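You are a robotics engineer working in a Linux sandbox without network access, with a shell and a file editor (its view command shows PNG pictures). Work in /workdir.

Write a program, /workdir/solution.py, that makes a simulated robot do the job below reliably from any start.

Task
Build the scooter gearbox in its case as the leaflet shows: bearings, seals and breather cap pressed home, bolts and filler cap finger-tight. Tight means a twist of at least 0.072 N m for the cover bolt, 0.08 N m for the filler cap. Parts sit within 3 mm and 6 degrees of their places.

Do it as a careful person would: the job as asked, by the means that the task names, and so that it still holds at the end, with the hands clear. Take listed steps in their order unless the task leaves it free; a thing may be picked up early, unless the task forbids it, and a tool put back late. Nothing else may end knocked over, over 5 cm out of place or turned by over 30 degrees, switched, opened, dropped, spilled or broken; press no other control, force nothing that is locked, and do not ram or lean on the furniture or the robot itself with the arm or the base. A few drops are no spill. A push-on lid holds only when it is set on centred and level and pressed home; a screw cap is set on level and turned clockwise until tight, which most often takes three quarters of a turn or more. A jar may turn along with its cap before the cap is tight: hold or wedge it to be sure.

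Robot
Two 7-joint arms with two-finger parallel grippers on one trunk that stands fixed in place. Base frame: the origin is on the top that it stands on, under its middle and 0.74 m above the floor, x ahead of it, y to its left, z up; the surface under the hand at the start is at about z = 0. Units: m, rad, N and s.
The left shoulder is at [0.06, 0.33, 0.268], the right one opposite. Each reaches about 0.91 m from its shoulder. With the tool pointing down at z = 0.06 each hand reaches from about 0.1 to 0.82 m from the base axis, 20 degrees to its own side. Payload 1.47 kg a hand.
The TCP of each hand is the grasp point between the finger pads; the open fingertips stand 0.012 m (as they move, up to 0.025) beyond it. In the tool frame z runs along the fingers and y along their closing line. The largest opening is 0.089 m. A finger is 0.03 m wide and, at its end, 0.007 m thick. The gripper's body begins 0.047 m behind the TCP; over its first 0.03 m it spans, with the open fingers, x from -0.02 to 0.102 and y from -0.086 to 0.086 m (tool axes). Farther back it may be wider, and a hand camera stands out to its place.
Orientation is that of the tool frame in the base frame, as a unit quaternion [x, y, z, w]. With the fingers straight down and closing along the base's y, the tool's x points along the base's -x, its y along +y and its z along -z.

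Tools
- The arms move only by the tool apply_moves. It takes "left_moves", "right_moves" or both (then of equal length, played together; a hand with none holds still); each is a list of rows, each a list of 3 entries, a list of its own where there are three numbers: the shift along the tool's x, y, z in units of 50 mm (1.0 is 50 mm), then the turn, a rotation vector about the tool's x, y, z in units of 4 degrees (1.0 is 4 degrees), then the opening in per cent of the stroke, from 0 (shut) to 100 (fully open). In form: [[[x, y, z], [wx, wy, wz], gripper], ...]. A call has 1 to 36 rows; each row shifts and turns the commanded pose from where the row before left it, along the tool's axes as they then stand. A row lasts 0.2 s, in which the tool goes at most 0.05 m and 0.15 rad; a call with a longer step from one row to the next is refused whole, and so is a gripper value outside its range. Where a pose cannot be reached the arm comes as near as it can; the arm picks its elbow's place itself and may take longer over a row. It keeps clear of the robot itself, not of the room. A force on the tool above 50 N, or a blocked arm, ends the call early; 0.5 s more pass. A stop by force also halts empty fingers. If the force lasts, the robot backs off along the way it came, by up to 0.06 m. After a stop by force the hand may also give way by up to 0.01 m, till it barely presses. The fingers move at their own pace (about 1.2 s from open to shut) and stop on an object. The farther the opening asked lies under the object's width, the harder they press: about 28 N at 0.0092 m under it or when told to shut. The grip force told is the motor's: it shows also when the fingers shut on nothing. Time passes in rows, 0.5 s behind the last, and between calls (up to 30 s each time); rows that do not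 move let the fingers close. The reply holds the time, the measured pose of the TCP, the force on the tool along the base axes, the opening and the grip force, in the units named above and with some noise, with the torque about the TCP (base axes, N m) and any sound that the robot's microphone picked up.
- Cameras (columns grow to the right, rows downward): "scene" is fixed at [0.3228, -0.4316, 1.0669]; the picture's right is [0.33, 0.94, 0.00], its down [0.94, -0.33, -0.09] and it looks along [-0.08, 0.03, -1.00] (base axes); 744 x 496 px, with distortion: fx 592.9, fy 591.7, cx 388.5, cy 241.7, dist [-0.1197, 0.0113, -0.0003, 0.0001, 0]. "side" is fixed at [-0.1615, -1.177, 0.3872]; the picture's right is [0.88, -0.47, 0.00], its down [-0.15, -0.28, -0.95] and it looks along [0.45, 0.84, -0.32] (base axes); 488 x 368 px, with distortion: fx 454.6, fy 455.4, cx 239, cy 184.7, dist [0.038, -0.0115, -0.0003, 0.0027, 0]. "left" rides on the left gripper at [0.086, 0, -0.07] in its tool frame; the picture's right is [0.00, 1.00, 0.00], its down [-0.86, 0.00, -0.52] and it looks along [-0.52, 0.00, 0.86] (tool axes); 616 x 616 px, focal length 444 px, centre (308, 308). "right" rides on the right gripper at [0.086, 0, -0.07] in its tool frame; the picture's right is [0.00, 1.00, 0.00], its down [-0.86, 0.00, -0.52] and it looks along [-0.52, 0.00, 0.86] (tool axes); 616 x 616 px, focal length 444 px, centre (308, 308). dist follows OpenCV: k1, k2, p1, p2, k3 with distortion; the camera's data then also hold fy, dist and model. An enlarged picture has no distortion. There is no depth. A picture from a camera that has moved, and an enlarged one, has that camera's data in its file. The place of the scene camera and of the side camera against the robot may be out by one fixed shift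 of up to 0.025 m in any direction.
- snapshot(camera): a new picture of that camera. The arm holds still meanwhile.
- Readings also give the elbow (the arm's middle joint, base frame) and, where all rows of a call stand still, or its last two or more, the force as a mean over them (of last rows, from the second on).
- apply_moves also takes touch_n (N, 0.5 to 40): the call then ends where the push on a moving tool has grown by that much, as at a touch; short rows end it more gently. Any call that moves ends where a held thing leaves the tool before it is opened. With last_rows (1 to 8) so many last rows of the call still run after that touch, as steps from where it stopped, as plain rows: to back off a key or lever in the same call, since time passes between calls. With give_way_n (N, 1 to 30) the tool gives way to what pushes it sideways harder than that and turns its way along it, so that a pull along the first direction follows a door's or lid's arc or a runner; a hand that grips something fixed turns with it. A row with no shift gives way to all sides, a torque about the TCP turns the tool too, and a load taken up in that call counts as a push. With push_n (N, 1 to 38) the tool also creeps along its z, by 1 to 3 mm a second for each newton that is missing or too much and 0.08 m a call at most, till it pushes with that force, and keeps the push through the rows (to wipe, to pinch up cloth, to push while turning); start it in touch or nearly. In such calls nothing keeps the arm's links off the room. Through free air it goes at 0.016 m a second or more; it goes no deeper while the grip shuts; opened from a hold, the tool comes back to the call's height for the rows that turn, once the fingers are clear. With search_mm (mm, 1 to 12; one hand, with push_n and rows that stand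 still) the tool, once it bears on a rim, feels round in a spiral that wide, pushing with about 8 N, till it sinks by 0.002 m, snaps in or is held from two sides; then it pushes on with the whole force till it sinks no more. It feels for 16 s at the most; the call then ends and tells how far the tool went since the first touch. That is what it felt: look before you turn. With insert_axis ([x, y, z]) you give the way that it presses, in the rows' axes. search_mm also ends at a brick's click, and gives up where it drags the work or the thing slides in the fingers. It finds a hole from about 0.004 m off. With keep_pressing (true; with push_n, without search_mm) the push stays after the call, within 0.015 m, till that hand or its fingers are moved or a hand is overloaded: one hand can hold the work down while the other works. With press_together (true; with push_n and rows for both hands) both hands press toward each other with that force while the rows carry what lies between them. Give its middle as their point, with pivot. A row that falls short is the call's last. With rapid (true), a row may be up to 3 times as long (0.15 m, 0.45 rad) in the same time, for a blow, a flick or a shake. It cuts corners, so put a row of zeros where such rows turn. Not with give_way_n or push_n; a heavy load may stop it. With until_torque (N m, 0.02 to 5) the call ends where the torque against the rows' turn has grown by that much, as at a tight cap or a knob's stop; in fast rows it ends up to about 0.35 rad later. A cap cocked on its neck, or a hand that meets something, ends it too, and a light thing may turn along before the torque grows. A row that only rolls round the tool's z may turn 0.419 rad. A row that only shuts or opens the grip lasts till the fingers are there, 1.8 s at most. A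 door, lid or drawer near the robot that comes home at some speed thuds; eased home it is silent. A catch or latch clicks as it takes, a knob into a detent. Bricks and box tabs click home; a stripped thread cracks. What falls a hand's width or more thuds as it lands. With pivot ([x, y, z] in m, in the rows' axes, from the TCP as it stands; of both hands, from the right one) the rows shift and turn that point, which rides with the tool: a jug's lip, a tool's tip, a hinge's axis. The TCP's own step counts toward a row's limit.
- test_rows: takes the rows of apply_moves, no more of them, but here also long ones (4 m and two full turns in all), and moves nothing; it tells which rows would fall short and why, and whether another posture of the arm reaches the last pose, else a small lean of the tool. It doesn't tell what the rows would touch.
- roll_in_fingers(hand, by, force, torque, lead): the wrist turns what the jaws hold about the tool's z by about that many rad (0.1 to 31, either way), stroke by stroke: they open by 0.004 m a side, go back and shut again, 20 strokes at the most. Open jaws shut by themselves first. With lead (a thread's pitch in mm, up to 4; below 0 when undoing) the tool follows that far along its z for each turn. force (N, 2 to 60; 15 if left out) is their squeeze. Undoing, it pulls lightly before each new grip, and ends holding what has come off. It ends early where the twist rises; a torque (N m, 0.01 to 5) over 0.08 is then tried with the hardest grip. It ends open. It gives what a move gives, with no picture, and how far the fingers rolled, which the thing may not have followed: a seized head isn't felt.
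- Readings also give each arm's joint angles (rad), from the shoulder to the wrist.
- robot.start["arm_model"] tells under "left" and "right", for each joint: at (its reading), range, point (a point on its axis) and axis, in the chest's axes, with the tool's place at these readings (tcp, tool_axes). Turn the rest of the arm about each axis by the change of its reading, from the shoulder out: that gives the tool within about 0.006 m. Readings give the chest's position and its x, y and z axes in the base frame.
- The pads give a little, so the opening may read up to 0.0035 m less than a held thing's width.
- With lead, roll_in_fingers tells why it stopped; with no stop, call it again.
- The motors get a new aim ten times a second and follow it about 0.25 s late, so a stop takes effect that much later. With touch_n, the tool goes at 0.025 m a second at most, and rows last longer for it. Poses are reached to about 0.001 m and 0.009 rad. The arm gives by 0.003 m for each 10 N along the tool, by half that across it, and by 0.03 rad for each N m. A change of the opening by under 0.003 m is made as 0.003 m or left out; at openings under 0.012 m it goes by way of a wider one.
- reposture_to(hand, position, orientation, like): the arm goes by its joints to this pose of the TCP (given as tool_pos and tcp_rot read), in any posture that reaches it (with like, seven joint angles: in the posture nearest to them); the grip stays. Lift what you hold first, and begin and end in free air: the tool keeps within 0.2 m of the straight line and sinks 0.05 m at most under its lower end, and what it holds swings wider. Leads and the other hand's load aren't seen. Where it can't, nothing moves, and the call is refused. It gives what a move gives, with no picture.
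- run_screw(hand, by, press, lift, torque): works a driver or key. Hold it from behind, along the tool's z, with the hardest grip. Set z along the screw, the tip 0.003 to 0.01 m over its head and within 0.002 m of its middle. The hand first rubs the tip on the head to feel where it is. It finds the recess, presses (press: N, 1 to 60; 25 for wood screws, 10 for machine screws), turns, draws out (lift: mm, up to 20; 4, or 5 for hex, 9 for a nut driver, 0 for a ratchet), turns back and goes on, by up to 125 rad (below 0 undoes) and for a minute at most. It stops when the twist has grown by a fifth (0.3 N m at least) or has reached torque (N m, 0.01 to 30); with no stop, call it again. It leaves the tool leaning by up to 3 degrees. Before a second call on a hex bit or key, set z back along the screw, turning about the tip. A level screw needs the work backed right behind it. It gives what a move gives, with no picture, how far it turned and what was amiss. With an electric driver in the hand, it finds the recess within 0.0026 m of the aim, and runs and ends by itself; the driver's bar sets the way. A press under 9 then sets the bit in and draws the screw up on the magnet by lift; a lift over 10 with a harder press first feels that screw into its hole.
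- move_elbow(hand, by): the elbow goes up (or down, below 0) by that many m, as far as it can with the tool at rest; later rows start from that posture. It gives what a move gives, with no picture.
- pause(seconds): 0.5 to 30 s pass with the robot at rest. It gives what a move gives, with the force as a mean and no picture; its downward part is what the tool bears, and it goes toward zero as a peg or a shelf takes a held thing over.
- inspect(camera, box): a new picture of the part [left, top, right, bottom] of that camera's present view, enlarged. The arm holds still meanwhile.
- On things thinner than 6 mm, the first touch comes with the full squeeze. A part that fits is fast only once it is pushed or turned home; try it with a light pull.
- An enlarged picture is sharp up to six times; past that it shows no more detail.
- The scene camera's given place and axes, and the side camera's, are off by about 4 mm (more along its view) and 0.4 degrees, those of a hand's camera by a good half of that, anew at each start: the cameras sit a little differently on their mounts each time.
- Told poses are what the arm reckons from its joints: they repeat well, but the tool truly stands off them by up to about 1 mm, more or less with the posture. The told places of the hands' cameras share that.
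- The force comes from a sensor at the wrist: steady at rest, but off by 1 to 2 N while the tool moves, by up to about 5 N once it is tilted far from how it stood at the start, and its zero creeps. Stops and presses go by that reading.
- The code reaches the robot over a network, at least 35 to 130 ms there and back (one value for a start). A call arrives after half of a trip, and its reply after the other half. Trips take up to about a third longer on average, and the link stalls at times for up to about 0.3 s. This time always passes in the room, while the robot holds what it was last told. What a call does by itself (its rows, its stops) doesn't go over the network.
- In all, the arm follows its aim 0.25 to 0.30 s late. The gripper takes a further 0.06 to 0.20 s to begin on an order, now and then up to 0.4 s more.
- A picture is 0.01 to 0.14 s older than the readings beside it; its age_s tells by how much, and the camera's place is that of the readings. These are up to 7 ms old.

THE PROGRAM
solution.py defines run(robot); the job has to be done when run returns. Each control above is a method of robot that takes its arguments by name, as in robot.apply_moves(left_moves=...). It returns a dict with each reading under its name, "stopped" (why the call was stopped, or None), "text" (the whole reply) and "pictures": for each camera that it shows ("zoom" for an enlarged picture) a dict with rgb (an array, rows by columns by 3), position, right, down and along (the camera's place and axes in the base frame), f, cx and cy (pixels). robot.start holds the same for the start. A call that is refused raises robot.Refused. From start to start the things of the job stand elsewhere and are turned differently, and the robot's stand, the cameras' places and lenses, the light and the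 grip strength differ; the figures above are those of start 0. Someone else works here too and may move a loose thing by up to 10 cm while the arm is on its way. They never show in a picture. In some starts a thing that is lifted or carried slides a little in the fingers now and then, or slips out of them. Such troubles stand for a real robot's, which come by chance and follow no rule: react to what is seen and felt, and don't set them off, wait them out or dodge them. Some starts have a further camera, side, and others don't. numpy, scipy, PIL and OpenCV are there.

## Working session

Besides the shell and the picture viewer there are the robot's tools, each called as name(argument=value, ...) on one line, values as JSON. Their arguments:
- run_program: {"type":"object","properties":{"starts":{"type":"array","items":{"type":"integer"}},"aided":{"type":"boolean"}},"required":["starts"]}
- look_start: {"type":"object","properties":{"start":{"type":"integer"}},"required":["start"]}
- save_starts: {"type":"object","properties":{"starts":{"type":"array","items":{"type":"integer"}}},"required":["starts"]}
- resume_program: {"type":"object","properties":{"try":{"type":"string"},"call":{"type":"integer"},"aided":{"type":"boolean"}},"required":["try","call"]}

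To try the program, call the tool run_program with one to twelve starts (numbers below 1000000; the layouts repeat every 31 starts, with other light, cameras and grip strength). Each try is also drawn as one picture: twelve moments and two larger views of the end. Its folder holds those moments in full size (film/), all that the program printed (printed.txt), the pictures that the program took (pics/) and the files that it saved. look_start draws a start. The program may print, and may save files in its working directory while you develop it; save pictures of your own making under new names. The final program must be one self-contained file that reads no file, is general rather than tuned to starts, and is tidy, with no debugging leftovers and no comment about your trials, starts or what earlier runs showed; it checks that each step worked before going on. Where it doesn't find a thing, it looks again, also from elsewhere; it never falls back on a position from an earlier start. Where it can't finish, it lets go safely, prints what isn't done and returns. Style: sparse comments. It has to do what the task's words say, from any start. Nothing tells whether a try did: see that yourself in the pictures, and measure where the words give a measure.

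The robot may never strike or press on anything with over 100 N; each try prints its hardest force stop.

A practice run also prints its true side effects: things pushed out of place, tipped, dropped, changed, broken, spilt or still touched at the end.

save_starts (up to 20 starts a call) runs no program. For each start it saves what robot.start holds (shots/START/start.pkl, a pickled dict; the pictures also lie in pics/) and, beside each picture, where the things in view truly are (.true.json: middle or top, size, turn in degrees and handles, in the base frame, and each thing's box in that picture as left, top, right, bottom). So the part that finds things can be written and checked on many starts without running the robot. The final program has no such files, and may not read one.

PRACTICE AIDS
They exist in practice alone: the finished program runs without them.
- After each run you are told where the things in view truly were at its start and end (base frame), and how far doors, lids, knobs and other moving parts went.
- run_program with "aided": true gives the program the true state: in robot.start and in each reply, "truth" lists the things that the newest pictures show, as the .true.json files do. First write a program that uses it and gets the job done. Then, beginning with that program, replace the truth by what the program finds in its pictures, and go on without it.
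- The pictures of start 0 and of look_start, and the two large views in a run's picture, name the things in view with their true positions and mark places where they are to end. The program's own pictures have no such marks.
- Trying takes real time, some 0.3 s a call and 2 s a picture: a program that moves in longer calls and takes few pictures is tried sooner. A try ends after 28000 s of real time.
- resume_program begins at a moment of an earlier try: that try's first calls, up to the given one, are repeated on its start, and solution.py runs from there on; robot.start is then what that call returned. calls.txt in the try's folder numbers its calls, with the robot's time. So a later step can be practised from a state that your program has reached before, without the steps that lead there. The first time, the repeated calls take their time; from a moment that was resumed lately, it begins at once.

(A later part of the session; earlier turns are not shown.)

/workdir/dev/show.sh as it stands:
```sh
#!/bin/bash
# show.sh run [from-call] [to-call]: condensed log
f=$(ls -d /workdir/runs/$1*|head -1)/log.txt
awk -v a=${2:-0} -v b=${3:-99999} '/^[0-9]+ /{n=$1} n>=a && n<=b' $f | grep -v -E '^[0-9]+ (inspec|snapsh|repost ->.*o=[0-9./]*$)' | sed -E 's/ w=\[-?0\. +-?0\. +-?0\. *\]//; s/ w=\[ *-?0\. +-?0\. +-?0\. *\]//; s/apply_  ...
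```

run_program(starts=[0,5,9], aided=true)

```text
start 0: the program ran to its end; ended at 631 s after 537 calls; force stops 0; side effects: none; picture: runs/015_start0/film.png
truly, at the start (base frame, m): input shaft middle [0.417, -0.317, 0.047], turned -87.0 degrees; countershaft middle [0.422, -0.402, 0.032], turned -87.0 degrees; output shaft middle [0.427, -0.487, 0.052], turned -87.0 degrees; final gear middle [0.273, -0.648, 0.011], turned -94.0 degrees; thrust washer middle [0.386, -0.597, 0.015], turned -106.0 degrees; hollow dowel middle [0.116, -0.6, 0.009], turned -68.0 degrees; hollow dowel middle [0.203, -0.604, 0.009], turned -57.0 degrees; case gasket middle [0.375, -0.154, 0.013], turned -97.0 degrees; gearbox cover middle [0.176, -0.138, 0.009], turned -68.0 degrees; small ball bearing middle [0.156, -0.641, 0.005], turned -98.0 degrees; medium ball bearing middle [0.157, -0.718, 0.006], turned -82.0 degrees; large ball bearing middle [0.07, -0.696, 0.006], turned -77.0 degrees; cover bolt middle [0.448, -0.548, 0.018], turned -88.0 degrees; cover bolt middle [0.45, -0.584, 0.018], turned -88.0 degrees; cover bolt middle [0.451, -0.62, 0.018], turned -88.0 degrees; cover bolt middle [0.452, -0.656, 0.018], turned -88.0 degrees
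truly, at the end (base frame, m): input shaft middle [0.24, -0.373, 0.059], turned 94.0 degrees; countershaft middle [0.24, -0.423, 0.045], turned 91.0 degrees; output shaft middle [0.24, -0.477, 0.066], turned -87.0 degrees; final gear middle [0.24, -0.477, 0.054], turned -90.0 degrees; thrust washer middle [0.24, -0.423, 0.059], turned -83.0 degrees; hollow dowel middle [0.298, -0.413, 0.069], turned 36.0 degrees; hollow dowel middle [0.203, -0.604, 0.009], turned -57.0 degrees; case gasket middle [0.375, -0.154, 0.013], turned -97.0 degrees; gearbox cover middle [0.176, -0.138, 0.009], turned -68.0 degrees; small ball bearing middle [0.24, -0.373, 0.021], turned 162.0 degrees; medium ball bearing middle [0.24, -0.423, 0.022], turned 103.0 degrees; large ball bearing middle [0.24, -0.477, 0.022], turned -77.0 degrees; cover bolt middle [0.448, -0.548, 0.018], turned -88.0 degrees; cover bolt middle [0.45, -0.584, 0.018], turned -88.0 degrees; cover bolt middle [0.451, -0.62, 0.018], turned -88.0 degrees; cover bolt middle [0.452, -0.656, 0.018], turned -88.0 degrees

start 5: the program crashed; ended at 96 s after 55 calls; force stops 0; side effects: none; picture: runs/015_start5/film.png
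truly, at the start (base frame, m): input shaft middle [0.41, -0.347, 0.047], turned -96.0 degrees; countershaft middle [0.401, -0.432, 0.032], turned -96.0 degrees; output shaft middle [0.393, -0.517, 0.052], turned -96.0 degrees; final gear middle [0.249, -0.641, 0.011], turned -70.0 degrees; thrust washer middle [0.349, -0.602, 0.015], turned -86.0 degrees; hollow dowel middle [0.213, -0.725, 0.009], turned -108.0 degrees; hollow dowel middle [0.286, -0.723, 0.009], turned -74.0 degrees; case gasket middle [0.361, -0.119, 0.013], turned -79.0 degrees; gearbox cover middle [0.18, -0.164, 0.009], turned -93.0 degrees; small ball bearing middle [0.023, -0.497, 0.005], turned -113.0 degrees; medium ball bearing middle [0.127, -0.682, 0.006], turned -116.0 degrees; large ball bearing middle [0.054, -0.651, 0.006], turned -65.0 degrees; cover bolt middle [0.415, -0.602, 0.018], turned -89.0 degrees; cover bolt middle [0.415, -0.638, 0.018], turned -89.0 degrees; cover bolt middle [0.416, -0.674, 0.018], turned -89.0 degrees; cover bolt middle [0.417, -0.71, 0.018], turned -89.0 degrees
truly, at the end (base frame, m): input shaft middle [0.41, -0.347, 0.047], turned -96.0 degrees; countershaft middle [0.401, -0.432, 0.032], turned -96.0 degrees; output shaft middle [0.393, -0.517, 0.052], turned -96.0 degrees; final gear middle [0.249, -0.641, 0.011], turned -70.0 degrees; thrust washer middle [0.349, -0.602, 0.015], turned -86.0 degrees; hollow dowel middle [0.213, -0.725, 0.009], turned -108.0 degrees; hollow dowel middle [0.286, -0.723, 0.009], turned -74.0 degrees; case gasket middle [0.361, -0.119, 0.013], turned -79.0 degrees; gearbox cover middle [0.18, -0.164, 0.009], turned -93.0 degrees; small ball bearing middle [0.023, -0.497, 0.005], turned -113.0 degrees; medium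 ball bearing middle [0.127, -0.682, 0.006], turned -116.0 degrees; large ball bearing middle [0.054, -0.651, 0.006], turned -65.0 degrees; cover bolt middle [0.415, -0.602, 0.018], turned -89.0 degrees; cover bolt middle [0.415, -0.638, 0.018], turned -89.0 degrees; cover bolt middle [0.416, -0.674, 0.018], turned -89.0 degrees; cover bolt middle [0.417, -0.71, 0.018], turned -89.0 degrees
Traceback (most recent call last):
  File "solution.py", line 1004, in run
    f.pick(kind)
    ~~~~~~^^^^^^
  File "solution.py", line 816, in pick
    raise Trouble(f"the fingers missed the {kind.name}")
<run_path>.Trouble: the fingers missed the small bearing

start 9: the program crashed; ended at 446 s after 341 calls; force stops 0; side effects: none; picture: runs/015_start9/film.png
truly, at the start (base frame, m): input shaft middle [0.444, -0.337, 0.047], turned -90.0 degrees; countershaft middle [0.445, -0.422, 0.032], turned -90.0 degrees; output shaft middle [0.445, -0.507, 0.052], turned -90.0 degrees; final gear middle [0.3, -0.619, 0.011], turned -102.0 degrees; thrust washer middle [0.399, -0.598, 0.015], turned -83.0 degrees; hollow dowel middle [0.211, -0.641, 0.009], turned -95.0 degrees; hollow dowel middle [0.196, -0.739, 0.009], turned -59.0 degrees; case gasket middle [0.384, -0.112, 0.013], turned -88.0 degrees; gearbox cover middle [0.174, -0.143, 0.009], turned -54.0 degrees; small ball bearing middle [0.181, -0.529, 0.005], turned -101.0 degrees; medium ball bearing middle [0.074, -0.544, 0.006], turned -120.0 degrees; large ball bearing middle [0.13, -0.679, 0.006], turned -89.0 degrees; cover bolt middle [0.482, -0.631, 0.018], turned -80.0 degrees; cover bolt middle [0.489, -0.666, 0.018], turned -80.0 degrees; cover bolt middle [0.495, -0.702, 0.018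], turned -80.0 degrees; cover bolt middle [0.501, -0.737, 0.018], turned -80.0 degrees
truly, at the end (base frame, m): input shaft middle [0.29, -0.373, 0.059], turned 90.0 degrees; countershaft middle [0.29, -0.423, 0.045], turned 89.0 degrees; output shaft middle [0.29, -0.477, 0.066], turned -90.0 degrees; final gear middle [0.29, -0.477, 0.054], turned -100.0 degrees; thrust washer middle [0.399, -0.598, 0.015], turned -83.0 degrees; hollow dowel middle [0.211, -0.641, 0.009], turned -95.0 degrees; hollow dowel middle [0.196, -0.739, 0.009], turned -59.0 degrees; case gasket middle [0.384, -0.112, 0.013], turned -88.0 degrees; gearbox cover middle [0.174, -0.143, 0.009], turned -54.0 degrees; small ball bearing middle [0.29, -0.373, 0.021], turned 149.0 degrees; medium ball bearing middle [0.29, -0.423, 0.022], turned 81.0 degrees; large ball bearing middle [0.29, -0.477, 0.022], turned -90.0 degrees; cover bolt middle [0.482, -0.631, 0.018], turned -80.0 degrees; cover bolt middle [0.489, -0.666, 0.018], turned -80.0 degrees; cover bolt middle [0.495, -0.702, 0.018], turned -80.0 degrees; cover bolt middle [0.501, -0.737, 0.018], turned -80.0 degrees
Traceback (most recent call last):
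  File "solution.py", line 1029, in run
    f.pick(WASHER)
    ~~~~~~^^^^^^^^
  File "solution.py", line 805, in pick
    raise Trouble(f"the {kind.name} is no longer where it was")
<run_path>.Trouble: the thrust washer is no longer where it was
```

```bash
cd /workdir && sed -i 's|runs/$1\*|runs/$1*|' dev/show.sh && dev/show.sh 015_start0 | grep -E '^ |=====' | cut -c1-150 | head -150
```

```text
 calibrated 0.81 [ 0.51 0.41 -3.16] [0.28 0.06 0.03]
===== start at call 45
 look small bearing [-1.98 0.68 -0.54] -0.54 0.98
 look small bearing [ 0.11 -0.23 0.46] -0.08 0.91
 ref [-0.22 -0.08 -0.23] [-0.09 -0.15] 0.95
 grip 31.50 [ 0.04 -0.04 0.96]
 hold [ 0.04 0.01 19.98] [ 0.44 0.19 20.29] [ 0.71 0.18 19.99] [-0.35 -0.03] 0.89
 locate [-0.37 -0.18 -0.12] -0.00 0.50
 locate [-0.46 -0.26 0.1 ] 0.07 0.33
 lined [ 0.27 0.2 -0.19]
 fed -0.60 [-0.2 -0.2 0.1]
 touch 1.40
 press 1.20 [-6.5 1.1 14.6] False
 press 0.10 [-5.8 2. 26.7] True
===== small bearing at call 78
 look medium bearing [-1.56 -0.26 -0.5 ] -0.50 0.97
 look medium bearing [-0.1 -0.02 -0.11] -0.61 0.95
 ref [-0.2 -0.28 0. ] [-0.11 -0.12] 0.93
 grip 34.80 [ 0.26 -0.47 0.68]
 hold [ 0.39 -0.31 19.01] [ 0.4 -0.67 18.63] [ 0.07 -0.67 19. ] [0.29 0.04] 0.98
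 locate [0.04 0.15 0.03] -0.01 0.71
 locate [-0.24 0.44 -0.04] -0.06 0.70
 lined [-0.25 0.18 0.12]
 fed 6.42 [ 0.1 -0.2 -0.1]
 hold [ 0.07 -0.67 19. ] [ 0.17 -0.4 18.93] [ 0.11 -0.4 19. ] [-0.01 0.05] 1.00
 lined [-0.1 0.3 -0.08]
 fed 3.51 [-3.8 0.2 7.2]
 hold [ 0.11 -0.4 19. ] [ 0.08 -0.33 18.79] [-0.11 -0.33 18.99] [1.12 0.26] 1.00
 lined [ 0.94 -0.42 1.02]
 lined [0.14 0.08 0.92]
 fed 4.62 [-0.1 0.3 0.5]
 hold [-0.11 -0.33 18.99] [ 0.24 -0.36 18.68] [-0.04 -0.37 18.98] [1.22 0.27] 1.00
 lined [ 0.18 -1.07 1.33]
 lined [ 0.38 -0.67 1.43]
 lined [ 0.07 -0.51 2.93]
 lined [ 0.63 -0.5 3.44]
 fed 9.64 [-0.3 0.1 0.5]
 hold [-0.04 -0.37 18.98] [-0.07 -0.36 18.62] [-0.38 -0.36 18.97] [1.28 0.27] 1.00
 lined [0.24 0.43 0.95]
 lined [-0. 0.28 0.65]
 fed 3.25 [-1.9 0.9 3.9]
 hold [-0.38 -0.36 18.97] [ 0.1 -0.53 18.19] [-0.6 -0.54 18.95] [1.28 0.49] 0.99
 lined [-0.01 0.67 0.06]
 lined [ 0.39 0.07 -0.24]
 fed 6.06 [-0.3 0.1 -0.3]
 hold [-0.6 -0.54 18.95] [-0.13 -0.35 18.77] [-0.29 -0.35 18.95] [0.67 0.36] 1.00
 lined [-0.55 0.13 1.77]
 lined [-0.05 -0.17 1.67]
 fed 1.97 [-1.3 -2.9 3.8]
 hold [-0.29 -0.35 18.95] [ 0.28 -0.67 18.58] [-0.04 -0.67 18.94] [4.45 0.04] 0.97
 lined [-0.4 0.05 -0.17]
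 fed 4.03 [-3.3 1.2 7.6]
 hold [-0.04 -0.67 18.94] [ 0.23 -0.25 18.34] [-0.29 -0.25 18.91] [5.99 0.06] 0.99
 lined [-0.4 0.02 -0.01]
 fed 2.69 [-0.7 1.9 6.2]
 hold [-0.29 -0.25 18.91] [ 0.05 -0.73 18.52] [-0.29 -0.73 18.89] [-0.15 -0.23] 1.00
 lined [-0.18 -0.25 0.03]
 fed 3.92 [-3.1 2.7 11.1]
 hold [-0.29 -0.73 18.89] [-0.3 -0.36 18.34] [-0.8 -0.37 18.88] [ 0.38 -0.39] 1.00
 lined [-0.39 0.23 -0.77]
 lined [-0.29 -0.17 0.13]
 fed 3.53 [-2.6 1.3 7.1]
 hold [-0.8 -0.37 18.88] [ 0.09 -0.41 18.47] [-0.27 -0.41 18.87] [ 0.99 -0.24] 1.00
 lined [ 0.29 -0.1 0.25]
 fed 3.75 [-2.1 1.9 9. ]
 hold [-0.27 -0.41 18.87] [-0.17 -0.28 18.02] [-0.93 -0.29 18.85] [1.04 0.3 ] 0.99
 lined [-0.02 -0.3 0.65]
 fed 0.65 [-1.1 -3.2 6.5]
 touch 1.62
 press 1.32 [-4.1 3.3 16. ] False
 press 1.22 [-5.6 3.9 26.8] False
 press 0.42 [-9.2 5.1 38.2] True
===== medium bearing at call 280
 look large bearing [-2.68 0.04 -0.42] -0.42 0.97
 look large bearing [ 0.05 -0.06 -0.06] -0.48 0.88
 ref [-0.42 0.01 0.14] [-0.13 -0.09] 0.98
 grip 39.90 [ 0. -0.19 0.85]
 hold [-0.09 0.01 18.38] [ 0.01 -0.26 17.91] [-0.4 -0.26 18.36] [0.29 0.13] 1.00
 locate [-0.01 0.37 0.19] -0.03 0.75
 locate [0.06 0.14 0.13] 0.01 0.76
 lined [-0.56 0.41 0.38]
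 lined [-0.36 0.21 0.48]
 fed 0.38 [ 0.7 -0.1 0. ]
 touch 1.44
 press 1.34 [-2.8 4. 14.6] False
 press 1.14 [-5.8 4.6 26.8] False
 press 0.24 [-5.4 4.7 39.7] True
===== large bearing at call 320
 look output shaft [ 0.38 -2.2 -0.03] -0.03 0.69
 look output shaft [-0.48 0.06 -0.65] -0.68 0.53
 ref [-0.05 -1.18 1.04] [-0.07 0.07] 0.62
 grip 16.80 [ 0.06 -0.07 -1.12]
 hold [-0.06 0.15 -4.32] [ 0.71 -0.4 -4.9 ] [-0. -0.41 -4.32] [ 0.11 -0.2 ] 0.60
 locate [ 0.1 0.41 -0.02] -0.03 0.70
 locate [0.05 0.62 0.18] -0.06 0.71
 lined [ 0.22 -0.64 -0.11]
 lined [ 0.02 -0.24 0.09]
 fed 0.09 [-0.1 -0.3 0. ]
 T input shaft [0.417, -0.317, 0.047] -87.00 0 [0.006, 0.088]
 T countershaft [0.422, -0.402, 0.032] -87.00 0 [0.006, 0.058]
 T output shaft [0.24, -0.477, 0.066] -87.00 0 [0.02, 0.112]
===== output shaft at call 352
 look input shaft [-1.06 1.01 -0.01] -0.01 0.86
 look input shaft [-0.25 -0.24 -0.73] -0.74 0.61
 ref [-0.28 -0.66 1.06] [-0.03 0.48] 0.95
 grip 14.70 [ 0.18 0.08 -0.66]
 hold [-0.23 0.23 -3.86] [ 0.54 -0.45 -4.2 ] [ 0.14 -0.45 -3.87] [-1. -0.5] 0.95
 locate [-0.22 0.14 -0.35] -0.02 0.59
 locate [-0.24 -0.15 -0.21] 0.02 0.49
 lined [-0.11 -0.28 0.27]
 fed 0.27 [0.5 0.6 0.3]
 T input shaft [0.24, -0.373, 0.059] 94.00 0 [0.018, 0.1]
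 T countershaft [0.422, -0.402, 0.032] -87.00 0 [0.006, 0.058]
 T output shaft [0.24, -0.477, 0.066] -87.00 0 [0.02, 0.112]
===== input shaft at call 382
 look countershaft [-1.9 0.01 -0.16] -0.16 0.84
 look countershaft [-0.43 -0.43 -0.29] -0.45 0.53
 ref [-0.26 0.32 0.48] [-0.12 -0.11] 0.60
 grip 14.70 [0.37 0.07 0.05]
 hold [-0.12 -0.44 14.35] [ 0.35 -0.15 13.86] [-0.11 -0.15 14.35] [0.01 0.93] 0.53
 locate [ 0.24 0.16 -0.33] -0.03 0.61
 locate [-0.18 0.4 -0.07] 0.01 0.67
 lined [-0.51 -0.13 0.21]
 lined [-0.41 0.17 0.71]
 fed -0.50 [ 0.5 -0.8 0.8]
 T input shaft [0.24, -0.373, 0.059] 94.00 0 [0.018, 0.1]
 T countershaft [0.24, -0.423, 0.045] 91.00 0 [0.019, 0.071]
 T output shaft [0.24, -0.477, 0.066] -87.00 0 [0.02, 0.112]
===== countershaft at call 415
 look final gear [-2.75 0.6 -0.33] -0.33 0.86
 look final gear [-0.33 0.05 -0.5 ] -0.84 0.86
 ref [-0.13 -0.63 0.34] [-0.03 -0.23] 0.77
 grip 30.00 [ 0.31 -0.05 0.52]
 hold [ 0.06 0.33 16.64] [ 0.62 -0.25 16.21] [ 0.29 -0.25 16.63] [0.29 0.01] 0.65
 locate [ 0.14 0.37 -0.06] 0.02 0.53
 locate [0.2 0.44 0.19] -0.01 0.53
===== final gear above at call 434
 lined [ 0.19 0.11 -0.28]
 fed -0.58 [0. 0.2 0.1]
 lined [0.19 0.21 0.82]
 fed 0.22 [ 0.1 -0.3 1.9]
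 T input shaft [0.24, -0.373, 0.059] 94.00 0 [0.018, 0.1]
 T countershaft [0.24, -0.423, 0.045] 91.00 0 [0.019, 0.071]
 T output shaft [0.24, -0.477, 0.066] -87.00 0 [0.02, 0.112]
 T final gear [0.24, -0.477, 0.054] -90.00 0 [0.043, 0.065]
 T gearbox cover [0.176, -0.138, 0.009] -68.00 0 [0.0, 0.018]
===== final gear at call 466
 look thrust washer [-1.61 0.97 -0.09] -0.09 0.93
 look thrust washer [-0.24 0.17 -0.32] -0.41 0.89
 ref [-0.46 -0.56 0.22] [-0.11 -0.16] 1.00
```

```bash
cd /workdir && dev/show.sh 015_start5 40; echo; dev/show.sh 015_start9 | grep -E '^ (look|hold|ref|fed|calib|press|locate)|=====' | cut -c1-150; dev/show.sh 015_start9 330
```

```text
41 r13 d=[0. 0. 0.] w=[ 0. 0. 90.] g=88.8 -> t=74 p=[ 242.6 -432.7 129.4] yaw=105.3 tilt=[-0.2 -0. ] F=[-0.2 0. -0.1] T=[-0.01 -0.02 -0.01] o=88.8/0
43 r13 d=[0. 0. 0.] w=[ 0. 0. 90.] g=88.8 -> t=77 p=[ 242.4 -432.7 129.6] yaw=15.7 tilt=[-0.1 -0. ] F=[-0.2 0.1 -0.2] T=[-0.03 -0.03 0. ] o=88.8/0
 calibrated 0.82 [ 2.58 -2.14 -2.56] [-0. 0.01 0. ]
45 r1 d=[0. 0. 0.] g=88.8 -> t=79 p=[ 242.5 -432.7 129.7] yaw=15.9 tilt=[-0.1 -0. ] F=[ 0. 0. -0.2] T=[-0.02 -0.01 0. ] o=88.8/0
===== start at call 45
46 r3 d=[ 0. 0. -110.] g=43.6 -> t=80 p=[ 242.3 -432.8 240.3] yaw=15.7 tilt=[0.1 0. ] F=[-0.5 0.4 0. ] T=[-0.07 -0.07 0. ] o=43.2/0
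48 r6 d=[ 0. 0. 160.5] g=43.6 -> t=87 p=[ 26.3 -500.3 79.4] yaw=110.2 tilt=[0.2 0.1] F=[-0.2 -0.1 -0.3] T=[ 0. -0.03 0. ] o=43.2/0
 look small bearing [-3.08 3.59 -0.14] -0.14 0.88
50 r13 d=[-2. 3.8 0.1] w=[ 0. 0. 90.] g=43.6 -> t=90 p=[ 23. -497. 79.1] yaw=20.0 tilt=[ 0.2 -0.2] F=[-0.3 0. -0.1] T=[-0.01 -0.06 0. ] o=43.2/0
 look small bearing [ 0.04 -0.12 0.17] 0.03 0.88
52 r3 d=[ 0. -0.1 32.8] g=43.6 touch_n=5 -> t=92 p=[ 23. -496.8 46.8] yaw=20.1 tilt=[ 0.3 -0.2] F=[-0.3 -0.1 -0.3] T=[ 0.01 -0.04 0.01] o=43.2/0
53 r7 d=[ 0. 0. 17.5] g=43.6 touch_n=5 -> t=94 p=[ 22.3 -497.8 38.3] yaw=20.1 tilt=[-0.2 0.3] F=[-0.2 0.2 0. ] T=[-0.05 -0.03 0. ] o=43.2/0 || right hand out of reach, approached as far as the arm can: row 4 (row 4: join
 ref [ 0.35 0.23 -0.63] [ 0.06 -0.09] 0.96
55 r2 d=[0. 0. 0.] g=0.0 -> t=96 p=[ 22.8 -498.3 38.4] yaw=20.2 tilt=[-0.2 0.3] F=[-0.3 0.2 0.1] T=[-0.04 -0.04 -0.01] o=0.0/19
 grip 0.00 [-0.19 -1.65 9.35]

 calibrated 0.85 [-1. 1.15 -4.99] [-0.01 -0.11 -0.06]
===== start at call 45
 look small bearing [ 0.43 0.82 -0.06] -0.06 1.00
 look small bearing [-0.02 -0.04 -0.03] -0.09 0.97
 ref [ 0.02 -0.33 -0.03] [ 0.04 -0.03] 0.99
 hold [ 0.1 -0.2 19.19] [ 0.5 -0.07 18.98] [ 0.31 -0.06 19.19] [ 0.08 -0.14] 0.93
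 locate [-0.16 -0.74 0.04] -0.05 0.51
 locate [-0.09 -0.8 0.43] -0.03 0.43
 fed -0.02 [-0.3 -0.2 -0.1]
 press 0.77 [-3.9 1.4 14.3] False
 press -0.23 [-9.5 -0.1 28.9] True
===== small bearing at call 78
 look medium bearing [-0.91 -0.33 -0.29] -0.29 0.95
 look medium bearing [0.03 0.01 0.02] -0.27 0.69
 ref [0.22 0.04 0.19] [ 0.01 -0.03] 0.91
 hold [-0.15 0.16 18.77] [ 0.14 0.27 18.38] [-0.19 0.28 18.76] [ 0.27 -0.2 ] 0.98
 locate [-0.14 -0.36 0.08] -0.04 0.71
 locate [-0.32 -0.36 0.14] -0.12 0.71
 fed 0.17 [ 0. -0.2 -0.1]
 press 1.13 [-4.9 0. 14.3] False
 press 1.03 [-8. 3.4 27.5] False
 press 0.13 [-8.8 3.2 36.7] True
===== medium bearing at call 114
 look large bearing [-0.08 -1.41 -0.05] -0.05 0.92
 look large bearing [ 0.09 -0.11 -0.36] -0.41 0.85
 ref [-0.09 -0.23 0.72] [-0. -0.] 0.98
 hold [ 0.08 -0.08 18.41] [ 0.17 0.32 17.56] [-0.58 0.34 18.39] [0.77 0.15] 0.91
 locate [-0.05 -0.28 0.27] -0.06 0.76
 locate [ 0.03 -0.18 0.43] -0.04 0.74
 fed 2.88 [-3.7 1.6 9.2]
 hold [-0.58 0.34 18.39] [ 0.36 0.26 18.02] [ 0.04 0.27 18.38] [0.2 0.35] 1.00
 fed 3.10 [-3. -0.7 7.2]
 hold [ 0.04 0.27 18.38] [ 0.2 -0.2 17.32] [ 0.2 -0.2 17.32] [0.2 0.74] 1.00
 fed 4.46 [-1.2 1.5 6.1]
 hold [ 0.2 -0.2 17.32] [ 0.18 0.02 17.42] [ 0.27 0.01 17.33] [0.03 0.48] 1.00
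 fed 0.25 [ 0.9 -0.9 0.4]
 press 0.88 [-3.2 4.6 16.1] False
 press 0.78 [-8.3 3.4 26.9] False
 press -0.22 [-5.3 4.1 38.5] True
===== large bearing at call 176
 look output shaft [0.82 1.97 0.01] 0.01 0.71
 look output shaft [-0.59 -0.32 0.43] 0.44 0.45
 ref [ 0.36 -0.76 0.29] [0.05 0.18] 0.76
 hold [-0.07 0.14 -3.74] [ 0.52 0.2 -3.62] [ 0.66 0.2 -3.73] [0.17 0.23] 0.48
 locate [ 0.14 -0.19 0.06] -0.05 0.71
 locate [ 0.27 -0.03 -0.03] -0.07 0.72
 fed 0.17 [ 0. -0.3 0.6]
===== output shaft at call 206
 look input shaft [ 1.45 -0.54 0.02] 0.02 0.88
 look input shaft [-0. 0.01 -0. ] 0.02 0.74
 ref [-0.08 -0.54 0.55] [0.05 0.47] 0.90
 hold [-0.11 0.11 -3.52] [ 0.44 0.23 -3.84] [ 0.05 0.23 -3.52] [-0.9 -0.06] 0.98
 locate [ 0.01 -0.41 -0.35] -0.03 0.62
 locate [ 0.03 -0.87 -0.1 ] -0.04 0.51
 fed -0.32 [0.3 0.1 0.1]
===== input shaft at call 246
 look countershaft [ 1.42 -2.02 0.16] 0.16 0.85
 look countershaft [0.1 0.11 0.02] 0.18 0.70
 ref [-0.13 0.45 0.53] [0.05 0.07] 0.62
 hold [ 0.16 0.24 14.22] [ 0.8 0.16 13.81] [ 0.48 0.17 14.21] [ 0.25 -0.17] 0.54
 locate [ 0.1 -0.28 -0.47] -0.06 0.61
 locate [-0.22 -0.27 -0.13] -0.06 0.65
 fed -0.10 [ 0.4 -0.1 1.1]
===== countershaft at call 277
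 look final gear [-0.91 -1.68 0.12] 0.12 0.85
 look final gear [-0.21 -0.01 -0.37] -0.24 0.85
 ref [-0.1 -0.37 0.06] [ 0.03 -0.09] 0.78
 hold [-0.01 -0.06 16.54] [ 0.31 0.21 16.23] [ 0.05 0.21 16.54] [ 0.14 -0.31] 0.66
 locate [-0.06 -0.19 0.11] 0.00 0.53
 locate [-0.1 -0.32 0. ] -0.00 0.52
===== final gear above at call 296
 fed -0.37 [0.2 0.2 0. ]
 fed 0.93 [-2.1 1. 8.8]
===== final gear at call 332
330 r4 d=[ -0. -0.1 -18.5] g=35.6 -> t=434 p=[ 289.6 -477.1 96.8] yaw=90.0 tilt=[0.2 0.1] F=[0.2 0. 0.1] T=[ 0. 0.03 -0.01] o=35.2/0
 T input shaft [0.29, -0.373, 0.059] 90.00 0 [0.018, 0.1]
 T countershaft [0.29, -0.423, 0.045] 89.00 0 [0.019, 0.071]
 T output shaft [0.29, -0.477, 0.066] -90.00 0 [0.02, 0.112]
 T final gear [0.29, -0.477, 0.054] -100.00 0 [0.043, 0.065]
 T gearbox cover [0.174, -0.143, 0.009] -54.00 0 [0.0, 0.018]
332 r1 d=[0. 0. 0.] g=35.6 -> t=435 p=[ 289.6 -477. 96.6] yaw=90.0 tilt=[0.2 0.1] F=[0.3 0.2 0.1] T=[-0.03 0.03 -0.01] o=35.2/0
===== final gear at call 332
333 r4 d=[ -0.2 -0.6 -143.2] g=38.0 -> t=437 p=[ 289.6 -476. 239.9] yaw=90.0 tilt=[0.4 0.1] F=[ 0.4 -0.1 0.6] T=[ 0.01 0.05 -0.01] o=38.4/0
335 r5 d=[ 0. 0. 154.2] g=38.0 -> t=441 p=[ 397.9 -597.3 85.5] yaw=0.2 tilt=[-0. 0.2] F=[0.5 0.1 0.2] T=[ 0. 0.07 -0.01] o=38.4/0
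337 r4 d=[ 0. 0. -154.2] g=38.0 -> t=442 p=[ 397.4 -597.3 239.5] yaw=0.2 tilt=[0.1 0.2] F=[ 0.2 0.2 -0.3] T=[-0.02 0.03 -0.01] o=38.0/0
339 r2 d=[0. 0. 0.] g=38.0 -> t=446 p=[ 398.4 -567.2 260.2] yaw=90.0 tilt=[ -0.1 -14.9] F=[ 0.3 -0.1 0.2] T=[ 0.03 0.04 -0.02] o=38.4/0
```

```bash
cd /workdir && W=330 dev/show.sh 015_start5 53 53; dev/show.sh 015_start0 92 125 | cut -c1-170; dev/show.sh 015_start0 490 | cut -c1-170
```

```text
53 r7 d=[ 0. 0. 17.5] g=43.6 touch_n=5 -> t=94 p=[ 22.3 -497.8 38.3] yaw=20.1 tilt=[-0.2 0.3] F=[-0.2 0.2 0. ] T=[-0.05 -0.03 0. ] o=43.2/0 || right hand out of reach, approached as far as the arm can: row 4 (row 4: joint 4 at its end (1 is at the shoulder); short by 0.004 m and 0.0 rad)
92 r5 d=[ 0.7 0.8 134.3] g=0.0 -> t=154 p=[ 239.6 -422.1 105.8] yaw=90.1 tilt=[0.3 0.2] F=[-0.3 0. -0.2] T=[-0.01 -0.03 0. ] o=34.8/28
 hold [ 0.39 -0.31 19.01] [ 0.4 -0.67 18.63] [ 0.07 -0.67 19. ] [0.29 0.04] 0.98
 locate [0.04 0.15 0.03] -0.01 0.71
95 r4 d=[-0. 0.4 44. ] w=[-0.4 0.6 0. ] g=0.0 touch_n=6 -> t=156 p=[ 239.5 -422.2 61.2] yaw=90.2 tilt=[ 0. -0.2] F=[-0.1 0. -0.4] T=[-0.01 -0.02 -0.01] o=34.8/28
 locate [-0.24 0.44 -0.04] -0.06 0.70
97 r3 d=[-0.3 0.2 6.1] g=0.0 touch_n=6 -> t=158 p=[ 239. -422.1 55.8] yaw=90.2 tilt=[ 0.2 -0.3] F=[-0.1 0.2 -0.2] T=[-0.04 -0.02 -0.01] o=34.8/28
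 lined [-0.25 0.18 0.12]
98 r1 d=[-0. -0. 1.3] g=0.0 -> t=159 p=[ 239.1 -422.1 56. ] yaw=90.2 tilt=[ 0.2 -0.2] F=[-0.2 -0.1 -0.4] T=[ 0.02 -0.03 -0.01] o=34.8/28
99 r1 d=[-0. -0. 1.3] g=0.0 -> t=159 p=[ 239.1 -422.1 55.9] yaw=90.2 tilt=[ 0.1 -0.2] F=[-0.1 0.1 -0.3] T=[-0.01 -0.01 -0.01] o=34.8/28
100 r1 d=[-0. 0. 1.3] g=0.0 -> t=160 p=[ 239.1 -422.1 55.9] yaw=90.2 tilt=[ 0.1 -0.2] F=[-0.2 -0.1 -0.3] T=[ 0.01 -0.02 -0.01] o=34.8/28
101 r1 d=[-0. 0. 1.3] g=0.0 -> t=161 p=[ 239.1 -422.1 55.9] yaw=90.2 tilt=[ 0.1 -0.2] F=[ 0.1 -0.2 -0.3] T=[ 0.03 0.02 -0.01] o=34.8/28
102 r1 d=[-0. 0. 1.3] g=0.0 -> t=162 p=[ 239.1 -422.1 55.9] yaw=90.2 tilt=[ 0.1 -0.2] F=[-0.2 0.3 -0.2] T=[-0.04 -0.03 -0.01] o=34.8/28
103 r1 d=[-0. 0. 1.3] g=0.0 -> t=163 p=[ 239.1 -422.1 55.9] yaw=90.2 tilt=[ 0.1 -0.2] F=[ 0. 0. -0.1] T=[-0.01 0. -0.01] o=34.8/28
104 r1 d=[-0. 0. 1.3] g=0.0 -> t=164 p=[ 239.1 -422.1 55.9] yaw=90.2 tilt=[ 0.1 -0.2] F=[ 0.1 0.1 -0.2] T=[-0.01 0.02 -0.01] o=34.8/28
105 r1 d=[-0. 0. 1.3] g=0.0 -> t=164 p=[ 239.1 -422.1 55.9] yaw=90.2 tilt=[ 0.1 -0.2] F=[-0.2 0.1 -0.3] T=[-0.02 -0.03 -0.01] o=34.8/27
106 r1 d=[-0. 0. 1.3] g=0.0 -> t=165 p=[ 239.1 -422.1 55.9] yaw=90.2 tilt=[ 0.1 -0.2] F=[-0.1 0. -0.4] T=[ 0. -0.02 -0.01] o=34.8/28
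107 r1 d=[-0. 0. 1.3] g=0.0 -> t=166 p=[ 239.1 -422.1 55.9] yaw=90.2 tilt=[ 0.1 -0.2] F=[-0.2 0. -0.6] T=[ 0. -0.03 -0.01] o=34.8/28
108 r1 d=[-0. 0. 1.3] g=0.0 -> t=167 p=[ 239.1 -422.1 55.9] yaw=90.2 tilt=[ 0.1 -0.2] F=[-0.2 0. -0.3] T=[-0.01 -0.03 -0.01] o=34.8/28
109 r1 d=[-0. 0. 1.3] g=0.0 -> t=168 p=[ 239.1 -422.1 55.9] yaw=90.2 tilt=[ 0.1 -0.2] F=[ 0. 0. -0.5] T=[-0.01 0. -0.01] o=34.8/28
110 r1 d=[-0. 0. 1.3] g=0.0 -> t=168 p=[ 239.1 -422.1 55.9] yaw=90.2 tilt=[ 0.1 -0.2] F=[ 0. -0.1 -0.5] T=[ 0.01 -0.01 -0.01] o=34.8/28
111 r1 d=[-0. 0. 1.3] g=0.0 -> t=169 p=[ 239.1 -422.1 55.9] yaw=90.2 tilt=[ 0.1 -0.2] F=[ 0. 0. -0.3] T=[-0.01 -0.01 -0.01] o=34.8/28
 fed 6.42 [ 0.1 -0.2 -0.1]
112 r1 d=[ 0. -0. -1.8] g=0.0 -> t=170 p=[ 239. -422.2 57.7] yaw=90.2 tilt=[ 0.1 -0.2] F=[ 0.2 -0.1 -0.3] T=[0.02 0.04 0. ] o=34.8/28
 hold [ 0.07 -0.67 19. ] [ 0.17 -0.4 18.93] [ 0.11 -0.4 19. ] [-0.01 0.05] 1.00
114 r1 d=[-0.3 -1.4 2. ] w=[-0.1 -0.2 0.3] g=0.0 touch_n=6 -> t=171 p=[ 240.5 -421.5 55.6] yaw=89.6 tilt=[-0.2 -0.1] F=[-0.1 0. -0.3] T=[-0.01 -0.01 0. ] o=34.8/28
 lined [-0.1 0.3 -0.08]
115 r1 d=[ 0. -0. 1.3] g=0.0 -> t=172 p=[ 240.5 -421.6 54.4] yaw=89.6 tilt=[-0.2 -0.1] F=[-0.1 -0.4 -0.1] T=[ 0.05 -0.02 -0.01] o=34.8/28
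116 r1 d=[ 0. -0. 1.3] g=0.0 -> t=173 p=[ 241.1 -422. 53.5] yaw=89.6 tilt=[-0.3 -0.2] F=[-1.8 -1. 1.8] T=[-0.01 0.01 -0.02] o=34.8/28
117 r1 d=[0.2 0.3 1.3] g=0.0 -> t=174 p=[ 240.5 -422.2 53.3] yaw=89.6 tilt=[-0.2 -0.2] F=[-1.7 -0.7 4. ] T=[ 0. 0. -0.02] o=34.8/28
118 r1 d=[0.1 0.3 1.3] g=0.0 -> t=174 p=[ 240.3 -422.4 53. ] yaw=89.6 tilt=[-0.2 -0.1] F=[-3.9 0.2 6.9] T=[ 0.06 -0.04 0.01] o=34.8/28
 fed 3.51 [-3.8 0.2 7.2]
119 r4 d=[-0. 0. -7.2] g=0.0 -> t=176 p=[ 240.2 -422.5 57.9] yaw=89.6 tilt=[-0.2 -0.1] F=[-0.1 -0.1 0.1] T=[ 0.02 -0.04 0. ] o=34.8/28
 hold [ 0.11 -0.4 19. ] [ 0.08 -0.33 18.79] [-0.11 -0.33 18.99] [1.12 0.26] 1.00
121 r1 d=[0.5 0.9 2. ] w=[-0.2 1.1 -0. ] g=0.0 touch_n=6 -> t=177 p=[ 240. -423.4 56.7] yaw=89.6 tilt=[-0.6 -0.6] F=[ 0.1 0. -0.3] T=[-0.01 0. -0.02] o=34.8/28
 lined [ 0.94 -0.42 1.02]
122 r1 d=[ 0.1 0. -3. ] g=0.0 -> t=178 p=[ 240. -423.3 59.5] yaw=89.6 tilt=[-0.6 -0.6] F=[ 0.1 -0.1 -0.3] T=[ 0. 0.02 -0.01] o=34.8/28
123 r2 d=[-0.1 -0. 3. ] g=0.0 touch_n=6 -> t=179 p=[ 239.2 -422.9 56.6] yaw=89.6 tilt=[-0.6 -0.6] F=[-0.1 -0.4 -0.5] T=[ 0.05 -0.01 -0.01] o=34.8/28
 lined [0.14 0.08 0.92]
124 r1 d=[-0. -0. 1.3] g=0.0 -> t=180 p=[ 239.1 -423. 55. ] yaw=89.6 tilt=[-0.5 -0.5] F=[ 0.1 0. -0.2] T=[ 0.01 0.01 -0.01] o=34.8/27
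125 r1 d=[-0. -0. 1.3] g=0.0 -> t=180 p=[ 239.3 -423.1 54.1] yaw=89.6 tilt=[-0.6 -0.6] F=[-0.2 -0.4 -0.3] T=[ 0.06 -0.04 -0.02] o=34.8/28
490 r1 d=[-0. -0. 1.3] g=0.0 -> t=579 p=[ 239.8 -422.5 88.9] yaw=90.1 tilt=[-0.4 -0.4] F=[-0.8 -0.3 0.3] T=[-0.03 -0.09 -0.01] o=25.5/28
491 r1 d=[-0. -0. 1.3] g=0.0 -> t=580 p=[ 239.8 -422.5 87.9] yaw=90.1 tilt=[-0.4 -0.4] F=[-0.5 -0.4 0.4] T=[ 0.01 -0.08 -0.02] o=25.5/28
492 r1 d=[-0. -0. 1.3] g=0.0 -> t=581 p=[ 239.8 -422.4 86.5] yaw=90.1 tilt=[-0.4 -0.4] F=[-0.4 -0.3 0.2] T=[ 0.01 -0.08 -0.01] o=25.5/28
493 r1 d=[-0. -0. 1.3] g=0.0 -> t=582 p=[ 239.8 -422.6 85.5] yaw=90.1 tilt=[-0.4 -0.4] F=[ 0. -0.5 0.5] T=[ 0.02 -0.04 -0.01] o=25.5/28
494 r1 d=[-0. -0. 1.3] g=0.0 -> t=583 p=[ 239.5 -422.4 84.1] yaw=90.1 tilt=[-0.4 -0.4] F=[-0.5 0. 0.5] T=[-0.01 -0.07 -0.01] o=25.5/28
 fed -0.46 [0. 0.2 0.4]
495 r2 d=[0. 0. 0.] g=31.5 -> t=584 p=[ 239.6 -422.5 84.1] yaw=90.1 tilt=[-0.4 -0.4] F=[-0.2 0.3 0.5] T=[-0.05 -0.03 -0.01] o=31.5/0
496 r3 d=[ 0.1 0.1 -14.5] g=31.5 -> t=585 p=[ 240.4 -422.8 98.1] yaw=90.2 tilt=[-0.2 -0.4] F=[-0.5 -0.1 0.2] T=[ 0. -0.09 -0.01] o=31.5/0
 T input shaft [0.24, -0.373, 0.059] 94.00 0 [0.018, 0.1]
 T countershaft [0.24, -0.423, 0.045] 91.00 0 [0.019, 0.071]
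 T output shaft [0.24, -0.477, 0.066] -87.00 0 [0.02, 0.112]
 T final gear [0.24, -0.477, 0.054] -90.00 0 [0.043, 0.065]
 T thrust washer [0.24, -0.423, 0.059] -83.00 0 [0.058, 0.06]
 T gearbox cover [0.176, -0.138, 0.009] -68.00 0 [0.0, 0.018]
498 r1 d=[0. 0. 0.] g=31.5 -> t=586 p=[ 240.3 -422.8 97.9] yaw=90.1 tilt=[-0.4 -0.4] F=[-0.5 -0.2 -0.1] T=[ 0.03 -0.09 -0.01] o=31.5/0
===== washer at call 498
499 r4 d=[ 0.6 0.5 -141.6] g=24.0 -> t=588 p=[ 239.3 -422.1 239.6] yaw=90.2 tilt=[-0.2 -0.4] F=[-0.5 0.2 -0.1] T=[-0.05 -0.09 -0.01] o=23.7/0
501 r5 d=[ 0. 0. 152.2] g=24.0 -> t=593 p=[ 119.2 -601.2 88.2] yaw=179.9 tilt=[0.1 0.1] F=[-0.4 -0.2 0.4] T=[ 0.01 -0.08 -0.01] o=23.7/0
 look dowel [-2.23 1.32 -0.07] -0.07 1.00
503 r13 d=[-2.3 0.4 0.1] w=[ 0. 0. 90.] g=24.0 -> t=596 p=[ 117. -599.6 87.7] yaw=90.0 tilt=[0.2 0. ] F=[-0.6 0.2 0.5] T=[-0.04 -0.1 0. ] o=23.7/0
 look dowel [ 0.08 -0.03 0.08] 0.01 0.78
505 r3 d=[ 0. -0.1 32.9] g=24.0 touch_n=5 -> t=598 p=[ 117.3 -599.3 54.7] yaw=90.0 tilt=[0.2 0. ] F=[-0.6 -0.5 0.8] T=[ 0.06 -0.09 -0.01] o=23.7/0
506 r8 d=[ 0. 0. 20.] g=24.0 touch_n=5 -> t=600 p=[ 116.7 -599.5 35. ] yaw=90.0 tilt=[0.2 0. ] F=[-0.4 0. 0.4] T=[-0.01 -0.06 -0.01] o=23.7/0
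 ref [-0.08 -0.09 -0.04] [-0.12 -0.15] 1.00
508 r2 d=[0. 0. 0.] g=0.0 -> t=602 p=[ 116.7 -599.5 35. ] yaw=90.0 tilt=[0.2 0. ] F=[-0.3 -0.1 0.6] T=[ 0. -0.06 -0.01] o=12.0/28
 grip 12.00 [-0.01 0.07 0.23]
509 r6 d=[ 0. 0. -25.] g=0.0 -> t=604 p=[ 116.4 -599.2 59.3] yaw=90.0 tilt=[0.2 0. ] F=[-0.4 0. -0.2] T=[ 0. -0.07 -0.01] o=12.0/28
510 r5 d=[ 0. 0. -180.2] g=0.0 -> t=606 p=[ 116.9 -598.8 239.6] yaw=90.1 tilt=[0.2 0.1] F=[-0.5 0. 0.2] T=[-0.01 -0.09 -0.01] o=12.0/28
512 r4 d=[-0.3 -0.3 80.9] g=0.0 -> t=609 p=[ 298.5 -412.2 159. ] yaw=-165.3 tilt=[ 0.3 -0.2] F=[-0.7 0. 0.2] T=[-0.01 -0.13 0. ] o=12.0/28
 hold [ 0.09 0.08 16.99] [ 0.44 -0.23 17.01] [ 0.47 -0.23 16.99] [-0.06 -0.11] 1.00
 locate [-0.31 0.28 -0.33] -0.11 0.71
515 r5 d=[-0.6 0.1 52.3] w=[ 0.3 -0.2 0. ] g=0.0 touch_n=6 -> t=612 p=[ 297.7 -413.1 106.9] yaw=-165.3 tilt=[-0.3 -0. ] F=[-0.6 -0.1 0.2] T=[ 0. -0.09 -0.01] o=12.0/28
 locate [-0.5 -0.07 -0.29] -0.10 0.58
517 r1 d=[0. 0. 0.] g=0.0 -> t=613 p=[ 297.8 -413.1 107. ] yaw=-165.3 tilt=[-0.2 -0.1] F=[-0.7 0.2 0.2] T=[-0.04 -0.11 -0.01] o=12.0/27
===== dowel above at call 517
518 r3 d=[-0.3 0.3 6.2] g=0.0 touch_n=6 -> t=615 p=[ 297.6 -412.8 100.7] yaw=-165.3 tilt=[-0.3 -0. ] F=[-0.5 0.3 0.4] T=[-0.07 -0.09 -0.01] o=12.0/28
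 lined [-0.19 0.55 0.15]
519 r1 d=[-0. -0. -3.] g=0.0 -> t=616 p=[ 297.7 -413.1 103.6] yaw=-165.3 tilt=[-0.2 -0.1] F=[-0.4 -0.2 0.3] T=[ 0.01 -0.06 -0.01] o=12.0/28
520 r2 d=[0. 0. 3.] g=0.0 touch_n=6 -> t=616 p=[ 297.8 -412.8 100.5] yaw=-165.3 tilt=[-0.3 -0. ] F=[-0.7 0. 0. ] T=[-0.02 -0.12 -0.01] o=12.0/28
 lined [ 0.01 0.55 -0.05]
521 r1 d=[-0. -0. -3.] g=0.0 -> t=617 p=[ 297.7 -413. 103.8] yaw=-165.3 tilt=[-0.2 -0.1] F=[-0.6 -0.1 0. ] T=[ 0.01 -0.1 -0.02] o=12.0/28
522 r2 d=[0. 0. 3.] g=0.0 touch_n=6 -> t=618 p=[ 297.8 -412.9 100.1] yaw=-165.3 tilt=[-0.3 -0. ] F=[-0.3 -0.2 0.4] T=[ 0.01 -0.06 -0.01] o=12.0/28
 lined [ 0.01 0.45 -0.45]
523 r1 d=[0. 0. 1.3] g=0.0 -> t=619 p=[ 297.9 -413. 99.1] yaw=-165.3 tilt=[-0.2 -0.1] F=[-0.6 0.3 0.4] T=[-0.06 -0.1 -0.01] o=12.0/28
524 r1 d=[0. 0. 1.3] g=0.0 -> t=620 p=[ 297.6 -412.7 98.1] yaw=-165.3 tilt=[-0.2 -0.1] F=[-0.2 0.1 -0.2] T=[-0.04 -0.08 0. ] o=12.0/28
525 r1 d=[0. 0. 1.3] g=0.0 -> t=621 p=[ 297.6 -412.7 98.1] yaw=-165.3 tilt=[-0.2 -0.1] F=[-1.6 0.3 2.7] T=[-0.01 -0.06 0. ] o=12.0/28
526 r1 d=[-0.2 -0.2 1.3] g=0.0 -> t=622 p=[ 297.8 -412.9 97.7] yaw=-165.3 tilt=[-0.3 -0. ] F=[-2.7 0.7 5.6] T=[0.03 0.01 0. ] o=12.0/28
527 r1 d=[-0.4 -0.3 1.3] g=0.0 -> t=622 p=[ 297.8 -413.1 97.1] yaw=-165.3 tilt=[-0.2 -0.1] F=[-2. 0.4 6.1] T=[ 0.02 -0.03 0. ] o=12.0/28
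528 r1 d=[-0.3 -0.2 1.3] g=0.0 -> t=623 p=[ 297.8 -413.1 96.5] yaw=-165.3 tilt=[-0.2 -0.1] F=[-2.8 0.8 9.2] T=[ 0.02 0.03 -0.01] o=12.0/28
529 r1 d=[-0.4 -0.3 1.3] g=0.0 -> t=624 p=[ 297.7 -413.1 95.9] yaw=-165.3 tilt=[-0.1 -0.2] F=[-1.6 0.4 10.2] T=[ 0.01 -0.02 -0.01] o=12.0/28
530 r1 d=[-0.2 -0.2 1.3] g=0.0 -> t=625 p=[ 297.7 -413.1 95.5] yaw=-165.3 tilt=[-0.1 -0.2] F=[-2.7 0.9 12.7] T=[0. 0. 0.] o=12.0/28
531 r1 d=[-0.4 -0.3 1.3] g=0.0 -> t=626 p=[ 297.8 -413. 95.2] yaw=-165.3 tilt=[-0.1 -0.2] F=[-3.9 1.2 15.2] T=[ 0.02 0.03 -0.01] o=12.0/28
532 r1 d=[-0.6 -0.5 1.3] g=0.0 -> t=627 p=[ 297.7 -413. 95.1] yaw=-165.3 tilt=[ 0.1 -0.2] F=[-2.4 0.6 15.2] T=[ 0.02 -0.02 -0.01] o=12.0/29
533 r1 d=[-0.4 -0.3 1.3] g=0.0 -> t=627 p=[ 297.6 -413. 94.7] yaw=-165.3 tilt=[ 0.3 -0.3] F=[-1.9 0.4 16.8] T=[ 0.01 -0.06 -0.01] o=12.0/28
 fed 4.85 [-1.6 0.6 16.4]
 T hollow dowel [0.298, -0.413, 0.069] 36.00 0 [0.06, 0.078]
 T hollow dowel [0.203, -0.604, 0.009] -57.00 0 [0.0, 0.018]
535 r2 d=[0. 0. 0.] g=18.0 -> t=629 p=[ 297.6 -412.8 94.6] yaw=-165.3 tilt=[ 0.3 -0.3] F=[-0.6 -0.1 0.4] T=[ 0. -0.1 -0.01] o=17.7/0
536 r4 d=[ 0.1 0.1 -18. ] g=18.0 -> t=631 p=[ 294.6 -411.9 104.2] yaw=-165.3 tilt=[-0.1 -0.2] F=[-0.5 -0.2 0.4] T=[ 0.01 -0.08 -0.01] o=17.7/0
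 T hollow dowel [0.298, -0.413, 0.069] 36.00 0 [0.06, 0.078]
 T hollow dowel [0.203, -0.604, 0.009] -57.00 0 [0.0, 0.018]
```

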